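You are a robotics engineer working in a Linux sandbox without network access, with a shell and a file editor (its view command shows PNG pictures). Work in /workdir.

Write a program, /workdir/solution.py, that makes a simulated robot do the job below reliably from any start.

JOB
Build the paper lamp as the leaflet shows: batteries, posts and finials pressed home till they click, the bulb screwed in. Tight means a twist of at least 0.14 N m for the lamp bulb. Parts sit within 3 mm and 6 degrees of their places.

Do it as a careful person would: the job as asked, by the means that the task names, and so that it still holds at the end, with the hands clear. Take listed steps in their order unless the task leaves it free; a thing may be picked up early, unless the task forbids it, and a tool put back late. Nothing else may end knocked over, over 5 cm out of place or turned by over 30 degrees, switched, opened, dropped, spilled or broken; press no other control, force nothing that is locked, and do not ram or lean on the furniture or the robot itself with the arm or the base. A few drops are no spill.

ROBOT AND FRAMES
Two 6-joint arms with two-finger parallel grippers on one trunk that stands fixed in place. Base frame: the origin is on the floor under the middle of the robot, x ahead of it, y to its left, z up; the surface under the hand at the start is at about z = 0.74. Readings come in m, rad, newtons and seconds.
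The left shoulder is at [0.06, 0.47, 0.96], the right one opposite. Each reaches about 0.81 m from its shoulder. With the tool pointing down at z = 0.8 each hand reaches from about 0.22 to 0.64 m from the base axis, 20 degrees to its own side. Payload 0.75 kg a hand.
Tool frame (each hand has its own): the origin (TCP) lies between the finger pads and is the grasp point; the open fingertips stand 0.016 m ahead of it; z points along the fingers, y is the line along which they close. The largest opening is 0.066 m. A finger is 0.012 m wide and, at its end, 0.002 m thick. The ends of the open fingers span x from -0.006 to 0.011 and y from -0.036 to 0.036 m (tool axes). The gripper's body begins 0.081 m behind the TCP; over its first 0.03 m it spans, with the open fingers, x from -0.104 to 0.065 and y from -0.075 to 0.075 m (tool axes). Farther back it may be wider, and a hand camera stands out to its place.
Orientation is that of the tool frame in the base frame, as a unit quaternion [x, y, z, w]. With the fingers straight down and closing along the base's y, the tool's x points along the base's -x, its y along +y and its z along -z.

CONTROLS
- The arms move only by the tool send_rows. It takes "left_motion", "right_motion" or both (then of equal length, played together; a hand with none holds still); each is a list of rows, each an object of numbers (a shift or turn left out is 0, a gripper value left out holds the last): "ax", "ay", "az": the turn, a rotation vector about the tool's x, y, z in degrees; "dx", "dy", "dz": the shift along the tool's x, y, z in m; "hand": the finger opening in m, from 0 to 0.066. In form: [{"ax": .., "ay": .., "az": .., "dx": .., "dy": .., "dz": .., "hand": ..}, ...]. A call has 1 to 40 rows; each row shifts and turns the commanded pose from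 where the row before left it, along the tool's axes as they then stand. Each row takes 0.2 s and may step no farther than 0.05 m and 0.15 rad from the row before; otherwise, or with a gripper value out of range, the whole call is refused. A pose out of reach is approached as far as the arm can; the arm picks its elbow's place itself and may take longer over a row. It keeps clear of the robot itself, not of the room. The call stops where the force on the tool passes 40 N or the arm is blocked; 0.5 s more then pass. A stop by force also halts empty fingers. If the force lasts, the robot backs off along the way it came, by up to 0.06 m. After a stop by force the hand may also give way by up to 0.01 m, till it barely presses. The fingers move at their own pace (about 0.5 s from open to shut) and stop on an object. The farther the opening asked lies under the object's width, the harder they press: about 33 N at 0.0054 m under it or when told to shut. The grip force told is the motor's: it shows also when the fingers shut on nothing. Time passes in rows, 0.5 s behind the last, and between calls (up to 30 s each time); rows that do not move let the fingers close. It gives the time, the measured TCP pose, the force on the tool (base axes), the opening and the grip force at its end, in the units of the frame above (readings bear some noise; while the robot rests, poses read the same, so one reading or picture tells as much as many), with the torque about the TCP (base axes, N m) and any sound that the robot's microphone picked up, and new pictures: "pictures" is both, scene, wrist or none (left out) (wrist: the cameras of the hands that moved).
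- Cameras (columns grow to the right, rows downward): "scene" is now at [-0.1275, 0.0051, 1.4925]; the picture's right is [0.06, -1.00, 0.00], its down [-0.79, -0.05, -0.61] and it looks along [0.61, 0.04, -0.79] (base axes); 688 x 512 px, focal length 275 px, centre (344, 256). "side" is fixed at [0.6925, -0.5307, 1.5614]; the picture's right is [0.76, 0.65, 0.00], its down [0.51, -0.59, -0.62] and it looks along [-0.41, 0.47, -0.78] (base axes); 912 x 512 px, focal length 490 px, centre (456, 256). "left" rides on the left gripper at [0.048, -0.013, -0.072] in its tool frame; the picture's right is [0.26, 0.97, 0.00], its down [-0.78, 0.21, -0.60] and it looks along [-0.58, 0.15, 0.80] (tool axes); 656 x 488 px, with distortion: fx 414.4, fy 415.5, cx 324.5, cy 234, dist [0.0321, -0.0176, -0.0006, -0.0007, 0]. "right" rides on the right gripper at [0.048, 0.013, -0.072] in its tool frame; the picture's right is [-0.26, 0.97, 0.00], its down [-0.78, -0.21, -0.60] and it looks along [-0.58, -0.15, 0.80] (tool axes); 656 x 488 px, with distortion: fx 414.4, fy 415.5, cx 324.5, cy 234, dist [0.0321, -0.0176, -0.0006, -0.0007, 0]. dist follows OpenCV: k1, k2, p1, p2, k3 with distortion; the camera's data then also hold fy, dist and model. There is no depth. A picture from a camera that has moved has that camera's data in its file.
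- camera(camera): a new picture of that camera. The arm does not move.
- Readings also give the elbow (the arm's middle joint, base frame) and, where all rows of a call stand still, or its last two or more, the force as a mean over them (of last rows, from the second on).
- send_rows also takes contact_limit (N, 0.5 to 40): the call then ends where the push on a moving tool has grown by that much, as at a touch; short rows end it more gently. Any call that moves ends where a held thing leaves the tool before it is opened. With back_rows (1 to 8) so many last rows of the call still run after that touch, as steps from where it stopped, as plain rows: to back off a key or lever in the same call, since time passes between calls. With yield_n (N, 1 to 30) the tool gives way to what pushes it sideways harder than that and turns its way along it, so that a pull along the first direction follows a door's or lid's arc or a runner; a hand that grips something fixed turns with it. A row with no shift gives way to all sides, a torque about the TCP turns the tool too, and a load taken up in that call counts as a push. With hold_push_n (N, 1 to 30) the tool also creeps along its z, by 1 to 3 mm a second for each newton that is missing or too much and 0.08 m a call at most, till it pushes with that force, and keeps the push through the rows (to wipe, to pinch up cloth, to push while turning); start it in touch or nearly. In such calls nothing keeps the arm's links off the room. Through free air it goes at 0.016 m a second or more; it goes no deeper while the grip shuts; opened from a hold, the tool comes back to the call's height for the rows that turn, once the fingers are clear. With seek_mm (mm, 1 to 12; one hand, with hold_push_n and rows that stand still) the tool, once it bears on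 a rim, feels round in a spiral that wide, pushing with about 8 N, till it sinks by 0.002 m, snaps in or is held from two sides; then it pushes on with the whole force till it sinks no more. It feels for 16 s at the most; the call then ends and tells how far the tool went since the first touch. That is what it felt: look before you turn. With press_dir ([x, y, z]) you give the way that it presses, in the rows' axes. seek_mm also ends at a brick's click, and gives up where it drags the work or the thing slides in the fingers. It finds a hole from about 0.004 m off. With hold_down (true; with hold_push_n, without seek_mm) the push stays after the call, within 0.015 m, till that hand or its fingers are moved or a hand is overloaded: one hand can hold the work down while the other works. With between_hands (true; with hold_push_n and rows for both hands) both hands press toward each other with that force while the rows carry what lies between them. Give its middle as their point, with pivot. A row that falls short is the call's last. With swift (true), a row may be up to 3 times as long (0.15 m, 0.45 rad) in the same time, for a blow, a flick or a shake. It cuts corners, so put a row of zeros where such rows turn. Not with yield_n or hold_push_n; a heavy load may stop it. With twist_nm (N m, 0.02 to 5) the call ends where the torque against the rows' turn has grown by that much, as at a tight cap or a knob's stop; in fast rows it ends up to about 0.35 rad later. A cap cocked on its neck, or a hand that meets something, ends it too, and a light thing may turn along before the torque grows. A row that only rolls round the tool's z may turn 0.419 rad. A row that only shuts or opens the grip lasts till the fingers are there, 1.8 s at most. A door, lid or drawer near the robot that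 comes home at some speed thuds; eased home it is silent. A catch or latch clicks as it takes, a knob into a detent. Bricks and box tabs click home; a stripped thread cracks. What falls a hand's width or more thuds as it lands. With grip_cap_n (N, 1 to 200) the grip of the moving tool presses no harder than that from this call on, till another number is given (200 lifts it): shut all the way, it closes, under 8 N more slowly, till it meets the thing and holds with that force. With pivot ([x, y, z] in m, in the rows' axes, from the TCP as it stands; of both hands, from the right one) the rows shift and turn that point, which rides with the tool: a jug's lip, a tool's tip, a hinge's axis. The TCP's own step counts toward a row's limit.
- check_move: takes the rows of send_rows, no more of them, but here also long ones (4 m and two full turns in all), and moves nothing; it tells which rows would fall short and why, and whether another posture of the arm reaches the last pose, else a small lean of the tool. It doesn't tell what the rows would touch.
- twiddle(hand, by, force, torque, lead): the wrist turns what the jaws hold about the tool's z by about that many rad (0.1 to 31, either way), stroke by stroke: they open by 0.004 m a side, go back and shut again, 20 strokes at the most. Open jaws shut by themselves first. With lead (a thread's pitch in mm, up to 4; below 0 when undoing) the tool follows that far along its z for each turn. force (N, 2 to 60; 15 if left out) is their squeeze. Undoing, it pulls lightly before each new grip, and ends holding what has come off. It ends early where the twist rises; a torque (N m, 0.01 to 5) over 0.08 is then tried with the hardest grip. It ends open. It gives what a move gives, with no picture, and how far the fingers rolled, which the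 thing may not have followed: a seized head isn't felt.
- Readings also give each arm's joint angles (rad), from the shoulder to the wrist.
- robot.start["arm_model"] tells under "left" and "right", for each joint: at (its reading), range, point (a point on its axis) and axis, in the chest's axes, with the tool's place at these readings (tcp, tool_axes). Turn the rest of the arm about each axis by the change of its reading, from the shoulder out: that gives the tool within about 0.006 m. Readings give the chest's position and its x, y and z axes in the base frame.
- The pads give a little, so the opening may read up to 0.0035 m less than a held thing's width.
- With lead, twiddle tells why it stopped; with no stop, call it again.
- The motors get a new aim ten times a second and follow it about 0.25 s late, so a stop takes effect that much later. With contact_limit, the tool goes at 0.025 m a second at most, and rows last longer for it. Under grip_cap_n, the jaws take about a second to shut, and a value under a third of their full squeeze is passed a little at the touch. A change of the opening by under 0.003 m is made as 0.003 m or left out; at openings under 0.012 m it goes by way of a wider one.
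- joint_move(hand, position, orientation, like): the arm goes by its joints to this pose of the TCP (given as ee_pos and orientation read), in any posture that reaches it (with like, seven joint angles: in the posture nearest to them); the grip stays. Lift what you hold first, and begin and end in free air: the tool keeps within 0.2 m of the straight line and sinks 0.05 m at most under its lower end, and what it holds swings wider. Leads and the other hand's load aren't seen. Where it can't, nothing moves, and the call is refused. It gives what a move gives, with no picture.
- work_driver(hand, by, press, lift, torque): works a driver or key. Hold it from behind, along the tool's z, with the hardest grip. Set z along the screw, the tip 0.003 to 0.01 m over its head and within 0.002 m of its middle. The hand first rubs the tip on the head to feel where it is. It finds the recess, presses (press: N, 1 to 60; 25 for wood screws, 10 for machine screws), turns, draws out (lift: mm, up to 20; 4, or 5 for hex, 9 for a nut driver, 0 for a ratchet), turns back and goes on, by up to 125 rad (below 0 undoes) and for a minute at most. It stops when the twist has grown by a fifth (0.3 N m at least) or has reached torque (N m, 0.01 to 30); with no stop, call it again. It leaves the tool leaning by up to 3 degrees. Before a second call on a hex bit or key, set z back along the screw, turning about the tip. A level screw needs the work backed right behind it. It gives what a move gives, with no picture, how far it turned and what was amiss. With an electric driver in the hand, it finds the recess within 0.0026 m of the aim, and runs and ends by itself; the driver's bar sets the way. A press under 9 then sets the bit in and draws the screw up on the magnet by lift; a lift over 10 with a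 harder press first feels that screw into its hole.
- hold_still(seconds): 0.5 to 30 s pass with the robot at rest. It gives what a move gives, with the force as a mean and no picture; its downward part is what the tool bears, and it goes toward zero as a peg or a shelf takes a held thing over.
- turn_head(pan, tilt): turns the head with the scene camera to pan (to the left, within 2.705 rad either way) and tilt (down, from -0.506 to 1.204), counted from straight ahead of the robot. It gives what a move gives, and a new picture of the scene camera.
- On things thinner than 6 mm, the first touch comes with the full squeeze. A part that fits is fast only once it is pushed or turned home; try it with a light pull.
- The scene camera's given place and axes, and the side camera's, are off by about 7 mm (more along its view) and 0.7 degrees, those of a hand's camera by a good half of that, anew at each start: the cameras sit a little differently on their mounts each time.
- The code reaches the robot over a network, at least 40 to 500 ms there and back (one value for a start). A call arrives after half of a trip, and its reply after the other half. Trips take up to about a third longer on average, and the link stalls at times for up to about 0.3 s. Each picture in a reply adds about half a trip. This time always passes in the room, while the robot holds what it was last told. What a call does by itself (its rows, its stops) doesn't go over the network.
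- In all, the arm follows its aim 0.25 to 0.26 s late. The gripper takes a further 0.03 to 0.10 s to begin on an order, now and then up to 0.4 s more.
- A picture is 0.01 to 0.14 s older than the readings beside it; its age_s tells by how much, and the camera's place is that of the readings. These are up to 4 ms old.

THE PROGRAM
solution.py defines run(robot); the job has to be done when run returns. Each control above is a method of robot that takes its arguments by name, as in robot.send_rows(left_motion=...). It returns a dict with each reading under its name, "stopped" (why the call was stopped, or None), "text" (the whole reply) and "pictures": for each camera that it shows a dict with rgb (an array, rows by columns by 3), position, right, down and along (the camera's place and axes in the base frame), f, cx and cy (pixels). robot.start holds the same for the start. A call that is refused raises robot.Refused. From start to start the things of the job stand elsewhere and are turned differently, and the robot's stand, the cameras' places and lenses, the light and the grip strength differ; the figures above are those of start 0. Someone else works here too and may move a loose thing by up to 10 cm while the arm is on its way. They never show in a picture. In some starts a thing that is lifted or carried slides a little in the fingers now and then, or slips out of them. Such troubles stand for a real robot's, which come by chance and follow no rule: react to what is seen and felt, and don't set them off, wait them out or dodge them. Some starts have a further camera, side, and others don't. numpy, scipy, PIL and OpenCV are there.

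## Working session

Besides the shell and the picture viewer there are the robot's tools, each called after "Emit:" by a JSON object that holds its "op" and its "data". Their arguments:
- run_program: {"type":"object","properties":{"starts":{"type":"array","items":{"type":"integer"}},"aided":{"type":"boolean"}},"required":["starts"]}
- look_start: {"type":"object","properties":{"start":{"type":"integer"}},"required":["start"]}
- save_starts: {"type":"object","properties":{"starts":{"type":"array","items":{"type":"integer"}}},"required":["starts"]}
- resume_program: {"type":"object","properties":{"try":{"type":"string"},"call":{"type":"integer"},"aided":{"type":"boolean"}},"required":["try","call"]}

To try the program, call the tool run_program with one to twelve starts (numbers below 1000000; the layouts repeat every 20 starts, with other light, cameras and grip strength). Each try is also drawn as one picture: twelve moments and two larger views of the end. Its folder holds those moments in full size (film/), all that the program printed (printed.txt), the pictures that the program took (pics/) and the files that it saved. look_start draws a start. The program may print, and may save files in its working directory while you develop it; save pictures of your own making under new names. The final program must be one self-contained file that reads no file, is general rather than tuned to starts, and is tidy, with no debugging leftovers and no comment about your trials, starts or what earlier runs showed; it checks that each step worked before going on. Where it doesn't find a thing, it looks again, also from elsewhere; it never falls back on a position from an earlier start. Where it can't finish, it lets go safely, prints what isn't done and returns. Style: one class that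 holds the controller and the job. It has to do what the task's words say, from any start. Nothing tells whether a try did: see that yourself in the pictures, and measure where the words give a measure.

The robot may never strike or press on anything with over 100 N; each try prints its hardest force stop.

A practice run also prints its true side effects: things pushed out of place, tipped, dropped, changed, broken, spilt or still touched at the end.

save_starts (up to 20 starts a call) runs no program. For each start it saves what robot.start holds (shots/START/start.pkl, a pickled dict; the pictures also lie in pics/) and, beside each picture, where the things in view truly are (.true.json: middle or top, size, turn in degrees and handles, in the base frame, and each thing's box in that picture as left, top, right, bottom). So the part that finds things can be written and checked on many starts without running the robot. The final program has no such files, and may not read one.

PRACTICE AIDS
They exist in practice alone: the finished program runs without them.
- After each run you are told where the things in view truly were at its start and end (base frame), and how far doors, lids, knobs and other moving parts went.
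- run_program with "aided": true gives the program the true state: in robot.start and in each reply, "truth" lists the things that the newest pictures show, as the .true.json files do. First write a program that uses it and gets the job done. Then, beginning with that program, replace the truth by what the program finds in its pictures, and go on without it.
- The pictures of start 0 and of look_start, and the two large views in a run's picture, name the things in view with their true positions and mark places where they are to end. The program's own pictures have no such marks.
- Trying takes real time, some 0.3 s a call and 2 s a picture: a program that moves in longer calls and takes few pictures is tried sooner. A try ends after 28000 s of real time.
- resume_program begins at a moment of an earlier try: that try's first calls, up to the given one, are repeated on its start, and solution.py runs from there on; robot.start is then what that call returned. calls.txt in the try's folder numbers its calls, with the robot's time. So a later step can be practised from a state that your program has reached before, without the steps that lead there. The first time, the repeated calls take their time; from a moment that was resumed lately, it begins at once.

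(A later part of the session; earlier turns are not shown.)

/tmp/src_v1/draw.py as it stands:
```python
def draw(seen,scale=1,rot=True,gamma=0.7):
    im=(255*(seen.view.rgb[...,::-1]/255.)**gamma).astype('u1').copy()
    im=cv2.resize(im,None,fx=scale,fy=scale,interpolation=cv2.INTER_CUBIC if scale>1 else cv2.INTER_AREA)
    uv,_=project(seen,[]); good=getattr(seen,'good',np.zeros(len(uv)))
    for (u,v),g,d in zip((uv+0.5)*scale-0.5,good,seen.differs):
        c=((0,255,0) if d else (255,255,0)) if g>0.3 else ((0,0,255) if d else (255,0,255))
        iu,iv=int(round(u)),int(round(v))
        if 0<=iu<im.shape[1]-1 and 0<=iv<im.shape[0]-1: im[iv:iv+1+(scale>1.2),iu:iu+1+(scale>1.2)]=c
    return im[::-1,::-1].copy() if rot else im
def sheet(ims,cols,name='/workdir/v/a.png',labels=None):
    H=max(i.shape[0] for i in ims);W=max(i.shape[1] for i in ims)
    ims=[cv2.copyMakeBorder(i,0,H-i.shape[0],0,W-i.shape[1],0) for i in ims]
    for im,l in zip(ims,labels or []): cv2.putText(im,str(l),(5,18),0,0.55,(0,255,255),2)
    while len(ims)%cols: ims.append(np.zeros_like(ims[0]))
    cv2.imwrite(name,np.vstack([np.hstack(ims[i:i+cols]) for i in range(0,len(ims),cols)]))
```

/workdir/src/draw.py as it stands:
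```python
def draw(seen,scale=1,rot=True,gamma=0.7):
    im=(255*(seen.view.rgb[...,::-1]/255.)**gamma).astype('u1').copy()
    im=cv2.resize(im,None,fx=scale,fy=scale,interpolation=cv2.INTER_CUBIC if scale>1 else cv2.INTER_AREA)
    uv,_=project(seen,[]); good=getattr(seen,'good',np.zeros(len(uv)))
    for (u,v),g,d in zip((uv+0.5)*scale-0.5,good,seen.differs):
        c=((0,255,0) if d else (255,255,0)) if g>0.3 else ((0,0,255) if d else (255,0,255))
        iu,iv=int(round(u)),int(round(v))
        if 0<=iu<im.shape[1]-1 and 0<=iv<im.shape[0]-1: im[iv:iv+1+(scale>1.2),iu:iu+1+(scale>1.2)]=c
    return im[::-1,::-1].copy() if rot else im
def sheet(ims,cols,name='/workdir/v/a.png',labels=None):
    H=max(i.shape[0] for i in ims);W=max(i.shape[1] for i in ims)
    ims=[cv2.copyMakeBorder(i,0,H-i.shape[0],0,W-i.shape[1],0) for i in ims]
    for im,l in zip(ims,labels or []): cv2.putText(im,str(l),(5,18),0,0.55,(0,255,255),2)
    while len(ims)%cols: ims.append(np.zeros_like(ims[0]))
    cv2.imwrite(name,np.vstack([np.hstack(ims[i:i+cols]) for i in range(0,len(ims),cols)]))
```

```bash
cd /workdir && ls && wc -l src/* && cat build.sh && cat src/kin.py src/ways.py
```

```text
ba.pkl
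build.sh
lag.pkl
pics
runs
shots
solution.py
src
start0
tools
v
   501 src/core.py
    59 src/dev.py
    15 src/draw.py
    18 src/exp1.py
    36 src/exp2.py
    26 src/exp3.py
   128 src/exp4.py
    19 src/exp5.py
    82 src/exp6.py
    26 src/exp7.py
     7 src/exp8.py
    60 src/explib.py
   369 src/job.py
   169 src/kin.py
    50 src/kin0.py
   196 src/model.py
    38 src/model0.py
    24 src/shapes0.py
    12 src/t1.py
   345 src/vision.py
   325 src/vision0.py
    42 src/ways.py
  2547 total
#!/bin/bash
# build.sh exp -> solution.py with dev harness
cd /workdir/src; cat kin.py vision.py model.py ways.py core.py $( [ -f job.py ] && echo job.py ) draw.py dev.py $(for f in "$@"; do echo $f.py; done) > ../solution.py; python3 -c "import ast;ast.parse(open('../solution.py').read())"
"""Builds the paper lamp with two arms.

A solid model of the kit and the grippers is fitted to the edges in the hand cameras' pictures. One Kalman
filter draws from these fits both the places of the parts and the errors of the arms' own readings.
"""
from functools import partial
from types import SimpleNamespace as Record

import cv2
import numpy as np
from scipy.spatial.transform import Rotation

# ---------------------------------------------------------------- poses

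UP = np.array([0.0, 0.0, 1.0])


def rx(angle):
    c, s = np.cos(angle), np.sin(angle)
    return np.array([[1, 0, 0], [0, c, -s], [0, s, c]])


def ry(angle):
    c, s = np.cos(angle), np.sin(angle)
    return np.array([[c, 0, s], [0, 1, 0], [-s, 0, c]])


def rz(angle):
    c, s = np.cos(angle), np.sin(angle)
    return np.array([[c, -s, 0], [s, c, 0], [0, 0, 1]])


def skew(v):
    return np.array([[0, -v[2], v[1]], [v[2], 0, -v[0]], [-v[1], v[0], 0]])


def expm(vector):
    return cv2.Rodrigues(np.array(vector, float))[0]


def logm(R):
    return Rotation.from_matrix(R).as_rotvec()


def pose(R=np.eye(3), at=(0, 0, 0)):
    T = np.eye(4)
    T[:3, :3], T[:3, 3] = R, at
    return T


def shift(x, y, z):
    return pose(at=(x, y, z))


def inverse(T):
    return pose(T[:3, :3].T, -T[:3, :3].T @ T[:3, 3])


def apply(T, points):
    return np.asarray(points) @ T[:3, :3].T + T[:3, 3]


def nudge(step):
    return pose(expm(step[3:]), step[:3])


def offset(A, B):
    """The shift and turn that lead from pose A to pose B, in the axes of A."""
    D = inverse(A) @ B
    return np.r_[D[:3, 3], logm(D[:3, :3])]


def adjoint(D):
    """Turns a small step of the frame D into the same motion of the frame that D is given in."""
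    A = np.zeros((6, 6))
    A[:3, :3] = A[3:, 3:] = D[:3, :3]
    A[:3, 3:] = skew(D[:3, 3]) @ D[:3, :3]
    return A


def variances(*sigmas):
    return np.diag(np.hstack(sigmas) ** 2)


# ---------------------------------------------------------------- the arms

SIDE = {'left': -1.0, 'right': 1.0}
UPPER_ARM, ELBOW_OFFSET, FOREARM, HAND = np.hypot(0.3, 0.06), np.arctan2(0.06, 0.3), 0.3, 0.1997
LOWEST = np.array([-3.0, -1.7, 0.4, -2.95, 0.2, -2.99])
HIGHEST = np.array([3.0, 1.19, 3.0, 2.95, 2.14, 2.99])
DEAD_BAND = np.array([0.0018, 0.019, 0.006, 0.003, 0.004, 0.003])
SAG = np.array([0.0007, -0.008, -0.001, 0.0, -0.003, 0.0])
STIFFNESS = np.array([100.0, 170.0, 220.0, 18.0, 55.0, 13.0])
FOREARM_MASS = HAND_MASS = 0.9
OPEN = 0.066


def chain(side, q):
    """The tool's pose, and a point and the axis of each joint, seen from the shoulder."""
    waist = rz(side * q[0])
    upper = waist @ ry(q[1])
    fore = upper @ ry(q[2])
    roll = fore @ rz(side * q[3])
    tool = roll @ ry(q[4]) @ rz(side * q[5])
    elbow = upper @ [0.06, 0, 0.3]
    wrist = elbow + FOREARM * fore[:, 2]
    points = np.array([np.zeros(3), np.zeros(3), elbow, wrist, wrist, wrist])
    axes = np.array([side * UP, waist[:, 1], waist[:, 1], side * fore[:, 2], roll[:, 1], side * tool[:, 2]])
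    return pose(tool, wrist + HAND * tool[:, 2]), points, axes


def forward(side, q):
    return chain(side, q)[0]


def jacobian(side, q):
    T, points, axes = chain(side, q)
    return np.vstack([np.cross(axes, T[:3, 3] - points).T, axes.T])


def backward(side, T):
    """The joint angles for a pose of the tool, elbow up; a stretched arm if the pose is too far."""
    wrist = T[:3, 3] - HAND * T[:3, 2]
    azimuth, radius = np.arctan2(wrist[1], wrist[0]), np.hypot(wrist[0], wrist[1])
    bend = np.arccos(np.clip((wrist @ wrist - UPPER_ARM ** 2 - FOREARM ** 2) / (2 * UPPER_ARM * FOREARM), -1, 1))
    slope = np.arctan2(radius, wrist[2]) - np.arctan2(FOREARM * np.sin(bend), UPPER_ARM + FOREARM * np.cos(bend))
    M = (rz(azimuth) @ ry(slope + bend)).T @ T[:3, :3]
    return np.array([side * azimuth, slope - ELBOW_OFFSET, bend + ELBOW_OFFSET, side * np.arctan2(M[1, 2], M[0, 2]),
                     np.arccos(np.clip(M[2, 2], -1, 1)), side * np.arctan2(M[2, 1], -M[2, 0])])


def weight_torques(side, q):
    """What the forearm and the hand weigh on the elbow and the first two joints of the wrist."""
    T, points, axes = chain(side, q)
    lever = axes[:, [1, 0]] * [9.81, -9.81]
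    fore = (lever[2] * (points[3] - points[2])[:2]).sum() / 2 * FOREARM_MASS
    hand = (lever[2:5] * (points[3] + 0.08 * T[:3, 2] - points[2:5])[:, :2]).sum(1) * HAND_MASS
    return hand + [fore, 0, 0]


def slack(q):
    """How far the joints are from the ends of their useful range."""
    return min((q - LOWEST).min(), (HIGHEST - q).min())


def tool_axes(heading, lean, flipped=False):
    """Fingers that close level and lean from straight down toward the heading; unflipped, the camera is below."""
    return rz(heading) @ ry(np.pi - lean) @ rz(np.pi * flipped)


def upright(T):
    """The pose, tipped by the least turn that sets its z axis straight up."""
    axis = np.cross(T[:3, 2], UP)
    size = max(np.linalg.norm(axis), 1e-9)
    return pose(expm(axis / size * np.arctan2(size, T[2, 2])) @ T[:3, :3], T[:3, 3])


def rows_between(side, a, b):
    """Rows for the robot that carry its aim from one set of joint angles to another."""
    for count in range(1, 100):
        poses = [forward(side, q) for q in np.linspace(a, b, count + 1)]
        steps = np.array([offset(A, B) for A, B in zip(poses, poses[1:])])
        if np.linalg.norm(steps[:, :3], axis=1).max() < 0.0495 and np.linalg.norm(steps[:, 3:], axis=1).max() < 0.148:
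            break
    return [as_row(step) for step in steps]


def as_row(step):
    return dict(zip(('dx', 'dy', 'dz', 'ax', 'ay', 'az'), map(float, np.r_[step[:3], np.degrees(step[3:])])))


# ---------------------------------------------------------------- how the parts are handled

PAD = np.array([0.003, 0.0, 0.011])
BACK = 0.04


def grips(spots, leans, headings=(0.0,)):
    """Poses of the tool on a part, each with its merit. A spot is (x, y, z, how deep in the jaws, merit)."""
    return [(merit, pose(R, (x, y, z) - R @ [PAD[0], 0, depth])) for x, y, z, depth, merit in spots
            for heading in headings for lean in leans for R in (tool_axes(heading, lean), tool_axes(heading, lean, True))]


def handling(kind, turns, **traits):
    """Tells how a part is gripped and put in.

    It looks the same in so many turns about its axis. It is free of its holder at lift above its rest. It touches
    the lamp from entry above its seat, and is clear of it from hover. Pressed with push, it clicks."""
    vars(kind).update({'ways': np.arange(turns) * 2 * np.pi / turns, 'squeeze': 200, 'push': 0, 'lift': 0.03,
                       'hover': traits['entry'], 'span': 0.0, 'lays': 1, **traits})
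    kind.seats = [seat if np.ndim(seat) == 2 else shift(*seat) for seat in traits.get('seats', ())]


TENTHS = np.arange(30) / 10
handling(BATTERY, 24, width=0.0136, opening=0.025, entry=0.018, push=14, seats=[(x, y, 0.012) for x, y in WELLS],
         grips=grips([(0, 0, 0.04, 0.0115, 0)], TENTHS[5:12]) + grips([(0, 0, z, 0.0115, 0) for z in (0.009, 0.025, 0.041)], TENTHS[12:24:2]))
handling(BULB, 24, width=0.04, opening=0.054, entry=0.008, squeeze=22, seats=[(0, 0, 0.036)],
         grips=grips([(0, 0, 0.049, 0.009, 0)], TENTHS[5:20]))
handling(POST, 4, width=0.02, opening=0.034, entry=0.017, push=12, lift=0.035,
         seats=[(x, y, 0.013) for x, y in CORNERS[[1, 0, 3, 2]] * PITCH],
         grips=grips([(0, 0, z, 0.007, -15 * (z - 0.05)) for z in (0.05, 0.07, 0.09, 0.11, 0.13)], TENTHS[8:17]))
handling(PANEL, 2, width=0.005, opening=0.02, entry=0.134, hover=0.158, lift=0.035, span=0.054,
         seats=[pose(rz(turn)) @ shift(0, PITCH, BASE_TOP) for turn in (-np.pi / 2, 0, np.pi, np.pi / 2)],
         grips=grips([(-x, 0, 0.127, 0.011, -25 * abs(x)) for x in (-0.015, 0, 0.015, 0.028, 0.04)], TENTHS[2:14]))
handling(FRAME, 4, width=0.0306, opening=0.046, entry=0.024, span=0.06, seats=[(0, 0, 0.164)],
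         grips=grips([(0, y, 0.006, 0.007, 0) for y in (-0.0607, 0.0607)], TENTHS[5:11]))
handling(FINIAL, 24, width=0.0176, opening=0.03, entry=0.012, push=12, seats=[(x, y, 0.176) for x, y in CORNERS * PITCH],
         grips=grips([(0, 0, 0.0115, 0.01, 0)], np.r_[TENTHS[2:11], TENTHS[11:24:2]]), lays=2)
handling(ROOF, 4, width=0.0175, opening=0.034, entry=0.008, span=0.044, seats=[(0, 0, 0.168)],
         grips=grips([(0, 0, 0.0325, 0.0115, 0)], TENTHS[3:11], ALL_WAYS[:6]))
handling(BASE, 24, width=0.026, opening=0.04, entry=0.0, lift=0.0, grips=grips([(0, 0, 0.039, 0.011, 0)], TENTHS[5:11]))
```

```bash
cd /workdir && cat src/job.py
```

```text
    # ------------------------------------------------------------ planning

    def best_pose(self, arm, poses, kind, rise, things, margin):
        """Of these poses of the tool, the merit and number of the one where a part is best taken or left."""
        options, best = [], None
        for number, T in enumerate(poses):
            stops = [self.joints_for(arm, T)]
            if slack(stops[0]) > 20 * margin:
                stops += [self.joints_for(arm, near) for near in (T @ shift(0, 0, -BACK), shift(0, 0, rise) @ T)]
                if min(map(slack, stops)) > 20 * margin and np.ptp(stops, axis=0).max() < 1.4:
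                    options.append((min(*map(slack, stops), 0.4) / 0.4 + 0.2 * slack(stops[0]), number, stops))
        for ease, number, stops in sorted(options, key=lambda option: -option[0]):
            if best is not None and ease + 1 < best[0]:
                break
            fingers = moved(shift(*(0.0045 * poses[number][2, :3])), fingers_skin(kind.opening))
            room = min(self.clearance(arm, q, things, fingers) for q in stops)
            if room > margin and (best is None or ease + min(room / 0.008, 1) > best[0]):
                best = ease + min(room / 0.008, 1), number
        return best

    def picks(self, arm, part, T, choice):
        """The grips out of the choice, each turned its best way, with which the arm can take the part at T."""
        kind, things, found = part.model, self.surroundings(arm, [part], other_arm=False), []
        for bonus, grip in choice:
            turned = [pose(rz(way)) @ grip for way in kind.ways]
            turned = [G for G in turned if abs((T @ G)[2, 1]) < 0.15]
            best = self.best_pose(arm, [T @ G for G in turned], kind, kind.lift, things, 0.002)
            if best is not None:
                found.append(Record(merit=best[0], arm=arm, grip=turned[best[1]], bonus=bonus))
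        return found

    def ending(self, arm, part, grip, seat, margin):
        """How well the arm can seat a part that it holds so, and turned which way."""
        kind, things = part.model, self.surroundings(arm, [part], other_arm=False)
        goals = [seat @ pose(rz(way)) for way in kind.ways]
        best = self.best_pose(arm, [self.base.T @ goal @ grip for goal in goals], kind, kind.hover + 0.02, things, margin)
        return best and (best[0], goals[best[1]])

    def plan(self, part, holds, seat, margin):
        """The best of these holds on a part for getting it to its seat, with the step that follows from it."""
        plans = [Record(merit=hold.merit + hold.bonus + end[0], part=part, hold=hold, step=partial(self.seat, hold.arm, end[1]))
                 for hold in holds for end in [self.ending(hold.arm, part, hold.grip, seat, margin)] if end]
        if not plans and holds:
            ends = [Record(merit=bonus + end[0], arm=arm, grip=grip) for arm in self.arms for bonus, grip in part.model.grips
                    for end in [self.ending(arm, part, grip, seat, 0.0025)] if end]
            holds, ends = (sorted(options, key=lambda option: -option.merit) for options in (holds, ends))
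            plans = (self.plan_rests if part.model.rests else self.plan_passes)(part, holds, ends, margin)
        return max(plans, key=lambda plan: plan.merit, default=None)

    def plan_rests(self, part, holds, ends, margin):
        """Ways to lay the part down on the mat so that it can be taken anew with one of these grips."""
        kind, plans = part.model, []
        things = self.surroundings(self.left, [part], other_arm=False)
        spots = [(x, y) for x in np.arange(-0.215, 0.07, 0.015) for y in np.arange(-0.37, 0.38, 0.015)
                 if gap(np.array([[x, y, 0.02, 0.0], [x, y, 0.04, 0.0]]), self.without_ground(things), 0.1) > kind.radius + 0.01]
        for number in self.rng.permutation(len(spots) * 4)[:300] // 4:
            R, height, _ = kind.rests[self.rng.integers(kind.lays)]
            T = pose(rz(self.rng.uniform(0, 2 * np.pi)) @ R, (*spots[number], height)) @ shift(*-np.array(kind.heart))
            later = [pick.merit + end.merit for end in ends[:6] for pick in self.picks(end.arm, part, T, [(0, end.grip)])]
            for hold in holds[:4] if later else ():
                for pick in self.picks(hold.arm, part, T, [(0, self.squared(hold.grip))]):
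                    plans.append(Record(merit=(hold.merit + pick.merit + max(later)) / 2 - 4, part=part, hold=hold,
                                        step=partial(self.lay_down, hold.arm, T @ pick.grip @ inverse(self.squared(hold.grip)))))
            if len(plans) > 25:
                break
        return plans

    @staticmethod
    def without_ground(things):
        return Record(**{name: value[len(GROUND.boxes):] for name, value in vars(things).items()})

    @staticmethod
    def squared(grip):
        """The grip turned about the part's axis so that the jaws close along the part's y."""
        return pose(rz(np.arctan2(grip[0, 1], grip[1, 1]))) @ grip

    def plan_passes(self, part, holds, ends, margin):
        """Ways to pass the part to the other hand, which takes it with one of these grips."""
        kind, plans = part.model, []
        pairs = [(hold, end, pose(rz(way)) @ end.grip) for hold in holds for end in ends if end.arm is not hold.arm for way in kind.ways]
        things = [self.surroundings(arm, [part], other_arm=False) for arm in self.arms]
        taker = np.vstack([fingers_skin(kind.opening), GRIPPER_SKIN])
        for hold, end, grip in sorted(pairs, key=lambda pair: -pair[0].merit - pair[1].merit):
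            if hold.grip[:3, 2] @ grip[:3, 2] > 0.5:
                continue
            if gap(moved(grip, taker), obstacles(hand_boxes(hold.grip, kind.opening))) < 0.008 + margin:
                continue
            places = []
            for x, y, z in MEETING_PLACES:
                for turn in ALL_WAYS:
                    T = pose(rz(turn), (x, y, z))
                    stops = [(arm, self.joints_for(arm, T @ G @ shift(0, 0, -back)))
                             for arm, G in ((hold.arm, hold.grip), (end.arm, grip)) for back in (0, BACK)]
                    places.append((min(slack(q) for _, q in stops), T, stops))
            for ease, T, stops in sorted(places, key=lambda place: -place[0])[:12]:
                room = min(gap(moved(T, shell(kind.boxes, 0.02)), things[0]),
                           *(self.clearance(arm, q, things[0], fingers_skin(kind.opening)) for arm, q in stops))
                if ease > 0.12 and room > 0.02:
                    plans.append(Record(merit=hold.merit + end.merit + min(ease, 0.4) - 4, part=part, hold=hold,
                                        step=partial(self.pass_over, hold.arm, T, grip)))
                    break
            if len(plans) > 3:
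                break
        return plans

    # ------------------------------------------------------------ finding

    def survey(self):
        """Finds the kit and the loose parts, and learns the arms' errors on the way."""
        self.locate_kit()
        for arm in self.arms:
            self.travel(arm, PARKED)
        for arm in self.arms:
            for number, (x, y, distance, heading, pitch) in enumerate(SURVEY):
                wish = rz(arm.side * heading) @ ry(pitch) @ [1, 0, 0]
                self.travel(arm, self.vantage(arm, [(x, -arm.side * y, 0.035)], distance, lambda along: 4 * along @ wish))
                if number == 0:
                    self.measure_mount(arm)
                self.scan(arm)
            self.travel(arm, PARKED)

    def search_for(self, kind, near=None):
        """Looks for a missing part, first round where it was, then all over the mat from changing sides."""
        spots = [] if near is None else [near[:2]] * 3
        spots += [(x, y) for y in (0, -0.2, -0.36, 0.2, 0.36) for x in (-0.16, 0.0)] * 2
        for x, y in spots:
            if not among(kind, self.wanted()):
                return
            arm = self.left if y + self.rng.normal(0, 0.06) > 0 else self.right
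            wish = rz(self.rng.uniform(0, 2 * np.pi)) @ ry(1.2) @ [1, 0, 0]
            self.travel(arm, self.vantage(arm, [(x, y, 0.02)], 0.26, lambda along: 4 * along @ wish), OPEN)
            self.scan(arm)

    def borne_out(self, result, part, least=0.45):
        share, amount = support(result, [part])
        return result.good and share > least and amount > 6

    # ------------------------------------------------------------ handling

    def park(self, arm):
        if np.abs(arm.joints - PARKED).max() > 0.1:
            self.travel(arm, PARKED)

    def pad_doubt(self, part, slide, turn, across=0.0001, twist=0.002):
        """The covariance of a part that may have slid and turned between the pads."""
        A = adjoint(inverse(part.T) @ shift(*PAD))
        return A @ variances(slide, across, slide, twist, turn, twist) @ A.T

    def grasp(self, arm, part, grip):
        """Comes up to the part, sees that it is there, and shuts the jaws on it."""
        kind = part.model
        self.travel(arm, self.joints_for(arm, placed(part) @ grip @ shift(0, 0, -BACK)), kind.opening)
        for back in (BACK, 0.015):
            if back < BACK:
                self.glide(arm, placed(part) @ grip @ shift(0, 0, -back), rest=1)
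            giver = self.holder(part)
            if giver:
                self.loosen(part, self.pad_doubt(part, 0.001, 0.02))
            elif kind.rests:
                self.loosen(part, self.resting_doubt(kind, part.T, 0.002, 0.04))
            if not self.borne_out(self.look(arm, *[giver] * bool(giver), focus=[part]), part, 0.3):
                self.note('NOT THERE')
                raise Trouble(f'the {kind.name} is not where it was')
        self.settle(arm, placed(part) @ grip, PAD, (0.0012, 0.0012, 0.0015), 3)
        self.note('at part', arm.name, (apply(arm.tool.T, PAD) - apply(placed(part) @ grip, PAD)) * 1e3)
        self.send(arm, [{'hand': 0.0}], grip_cap_n=kind.squeeze)
        self.note('closed', arm.width)
        if not -0.004 < arm.width - kind.width < 0.003:
            raise Trouble(f'the jaws missed the {kind.name}')

    def attach(self, arm, part, grip):
        """Enters a part as held. The jaws have centred it and squared it to the pads."""
        pad = shift(*PAD)
        error = offset(arm.tool.T @ pad, placed(part) @ grip @ pad) * [1, 0, 1, 0, 1, 0]
        part.T, part.parent, arm.held = pad @ nudge(error) @ inverse(grip @ pad), arm.tool, part
        self.doubt(part, self.pad_doubt(part, 0.001, 0.02, 0.0004, 0.012))

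    def let_go(self, arm, opening):
        """Opens the jaws and draws the hand back along its fingers."""
        self.relax(arm)
        self.send(arm, [{'hand': opening}, {}])
        if arm.held is not None:
            part, arm.held = arm.held, None
            part.T, part.parent = placed(part), None
            self.doubt(part, variances([0.0015] * 3, [0.02] * 3))
        self.glide(arm, arm.tool.T @ shift(0, 0, -BACK))
        arm.course = []

    def take(self, arm, part, grip):
        self.park(self.other(arm))
        self.grasp(arm, part, grip)
        self.attach(arm, part, grip)
        self.glide(arm, shift(0, 0, part.model.lift) @ arm.tool.T, step=0.005, free=False)
        self.see_held(arm, 0.001, 0.03, alone=True)

    def see_held(self, arm, slide=0.0002, turn=0.005, alone=False):
        """Finds anew how the part lies in the jaws, allowing for a slide and a turn since it was last seen."""
        part = arm.held
        for slide, turn in ((slide, turn), (0.005, 0.15)):
            if arm.width < part.model.width - 0.0045:
                raise Trouble(f'the {part.model.name} slipped out')
            self.loosen(part, self.pad_doubt(part, slide, turn))
            if self.borne_out(self.look(*([arm] if alone else self.arms), focus=[part]), part, 0.35):
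                break

    def lay_down(self, arm, rest):
        part = arm.held
        self.travel(arm, self.joints_for(arm, shift(0, 0, 0.03) @ rest @ inverse(part.T)))
        self.see_held(arm, 0.001, 0.03, alone=True)
        self.glide(arm, shift(0, 0, 0.008) @ rest @ inverse(part.T))
        self.glide(arm, shift(0, 0, -0.002) @ rest @ inverse(part.T), rest=1, free=False)
        self.let_go(arm, part.model.opening)
        self.doubt(part, self.resting_doubt(part.model, rest, 0.003, 0.08))
        part.T = rest
        self.look(arm, focus=[part])

    def pass_over(self, giver, place, grip):
        part, taker = giver.held, self.other(giver)
        self.travel(giver, self.joints_for(giver, place @ inverse(part.T)))
        self.relax(giver)
        self.see_held(giver, 0.001, 0.03, alone=True)
        giver.course = [giver.tool.T]
        self.grasp(taker, part, grip)
        self.attach(taker, part, grip)
        giver.held = None
        self.let_go(giver, part.model.opening)
        self.see_held(taker, 0.0005, 0.02)
        taker.course = [taker.tool.T]
        self.park(giver)
        taker.course = []

    def watch(self, arm, points, distance):
        """Brings the other hand's camera to see these points from beside this hand."""
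        other, across = self.other(arm), arm.tool.T[:3, 1]
        self.relax(arm)
        try:
            self.travel(other, self.vantage(other, points, distance, lambda along: 1.5 * abs(along @ across) - 2 * abs(along[2] + 0.45),
                                            [arm.held]), OPEN)
        except Trouble:
            self.note('no observer')
            self.park(other)

    def misfit(self, part, goal):
        """How far the part is beside and above its goal, and how much it leans."""
        D = inverse(self.base.T @ goal) @ placed(part)
        self.note('misfit', part.model.name, (D[:3, 3] * 1e3).round(1), (logm(D[:3, :3]) * 1e3).round(0))
        return Record(beside=np.hypot(*D[:2, 3]), above=D[2, 3], lean=np.hypot(*D[:2, 2]))

    def over(self, arm, goal, height):
        """The pose of the tool that holds its part this high over the goal; a round part keeps its turn."""
        D = shift(0, 0, height) @ self.base.T @ goal
        if len(arm.held.model.ways) > 4:
            D[:3, :3] = upright(placed(arm.held))[:3, :3]
        return D @ inverse(arm.held.T)

    def press(self, arm, force):
        """Presses straight down for a moment."""
        self.play(arm, [arm.joints] * 4, rest=2, force=np.linspace(0.25, 1, 4) * force, free=False)
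        self.note('pressed', force, self.reply[arm.name + '_force'], self.reply[arm.name + '_wrist_torque'], self.clicked)
        self.relax(arm)
        self.loosen(self.base, variances(0.0003, 0.0003, 0, 0, 0, 0.002))

    def enter(self, arm, goal):
        """Brings the held part over its seat and sets it in."""
        part, kind = arm.held, arm.held.model
        self.travel(arm, self.joints_for(arm, shift(0, 0, kind.hover + 0.022) @ self.base.T @ goal @ inverse(part.T)))
        self.glide(arm, self.over(arm, goal, kind.hover + 0.014))
        arm.course = [self.over(arm, goal, height) for height in np.arange(0, kind.hover, 0.04)]
        marks = [(x, 0, kind.entry + z) for x in (-kind.span, kind.span) for z in (0.002, 0.015)]
        self.watch(arm, apply(self.base.T @ goal, marks), 0.15 + kind.span)
        self.see_held(arm, 0.002, 0.04)
        for attempt in range(6):
            for height in sorted({kind.hover, kind.entry}, reverse=True):
                self.glide(arm, self.over(arm, goal, height + 0.007), rest=1)
                self.see_held(arm)
                self.misfit(part, goal)
                self.settle(arm, self.over(arm, goal, height + 0.003), part.T[:3, 3])
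                self.misfit(part, goal)
            self.glide(arm, self.over(arm, goal, kind.entry - 0.006), step=0.003, rest=1, free=False)
            self.misfit(part, goal)
            if self.misfit(part, goal).above > kind.entry - 0.0035:
                self.press(arm, 5)
            self.see_held(arm, 0.0007, 0.03)
            fit = self.misfit(part, goal)
            if fit.above < kind.entry - 0.0025 and fit.beside < 0.0025 and fit.lean < 0.06:
                return
            self.note('RETRY')
            self.glide(arm, shift(0, 0, 0.012) @ arm.tool.T, free=False)
            self.see_held(arm, 0.0005, 0.02)
        raise Trouble(f'the {kind.name} does not go in')

    def seat(self, arm, goal):
        part, kind = arm.held, arm.held.model
        self.clicked = False
        self.enter(arm, goal)
        if kind is BULB:
            return self.screw_in(arm, goal)
        for _ in range(8):
            above = self.misfit(part, goal).above
            if above < 0.002:
                break
            self.glide(arm, self.over(arm, goal, max(above - 0.04, -0.001)), step=0.005, rest=1, free=False)
            self.see_held(arm, 0.0007, 0.02)
            if above < 0.04:
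                break
        for force in np.array([1, 1.4, 1.8, 2.2]) * kind.push:
            if kind.push and not self.clicked:
                self.press(arm, force)
                self.see_held(arm, 0.0007, 0.01)
                self.misfit(part, goal)
        self.let_go(arm, kind.opening)
        self.look(*self.arms, focus=[part])
        self.misfit(part, goal)
        self.fix(part, goal)

    def fix(self, part, goal):
        """Enters a part as built in."""
        part.T, part.parent, part.done = goal, self.base, True
        self.doubt(part, variances([0.0003] * 3, [0.004] * 3))

    def screw_in(self, arm, goal):
        part = arm.held
        self.let_go(arm, BULB.opening)
        self.fix(part, goal)

    def draw_base(self, way):
        """Slides the base over the mat by its socket."""
        goal = shift(*way, 0) @ self.base.T
        holds = [pick for arm in self.arms for pick in self.picks(arm, self.base, self.base.T, BASE.grips)]
        hold = max(holds, key=lambda hold: hold.merit)
        self.grasp(hold.arm, self.base, hold.grip)
        start = hold.arm.tool.T.copy()
        self.glide(hold.arm, shift(*way, 0) @ start, step=0.004, rest=1, free=False)
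        self.base.T = shift(*(hold.arm.tool.T - start)[:2, 3], 0) @ self.base.T
        self.loosen(self.base, variances(0.002, 0.002, 0, 0, 0, 0.03))
        self.let_go(hold.arm, BASE.opening)
        self.look(hold.arm, focus=[self.base])
        self.note('base', self.base.T[:3, 3], logm(self.base.T[:3, :3]))

    # ------------------------------------------------------------ the job

    def advance(self, kind, seat):
        """Does the next step toward getting a part of this kind into the seat."""
        for arm in self.arms:
            if arm.held is not None:
                plan = self.plan(arm.held, [Record(merit=0, bonus=0, arm=arm, grip=inverse(arm.held.T))], seat, 0.0)
                if plan is None:
                    raise Trouble(f'no way leads on with the {kind.name}')
                self.note('STEP', plan.step.func.__name__, arm.name, plan.merit)
                return plan.step()
        plans = []
        for part in self.parts:
            if part.model is kind and not part.done:
                holds = [hold for arm in self.arms for hold in self.picks(arm, part, part.T, kind.grips)]
                plans.append(self.plan(part, holds, seat, 0.0025))
        plan = max(filter(None, plans), key=lambda plan: plan.merit, default=None)
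        if plan is None:
            raise Trouble(f'no {kind.name} is within reach')
        self.note('TAKE', kind.name, plan.part.T[:3, 3], plan.hold.arm.name, 'z', plan.hold.grip[:3, 2], 'at', apply(plan.hold.grip, PAD), 'flip', plan.hold.grip[2, 0] > 0,
                  plan.step.func.__name__, plan.merit)
        self.take(plan.hold.arm, plan.part, plan.hold.grip)

    def install(self, kind, number):
        for _ in range(8):
            if sum(part.model is kind and part.done for part in self.parts) > number:
                return
            self.advance(kind, kind.seats[number])
        raise Trouble(f'the {kind.name} could not be put in')
```

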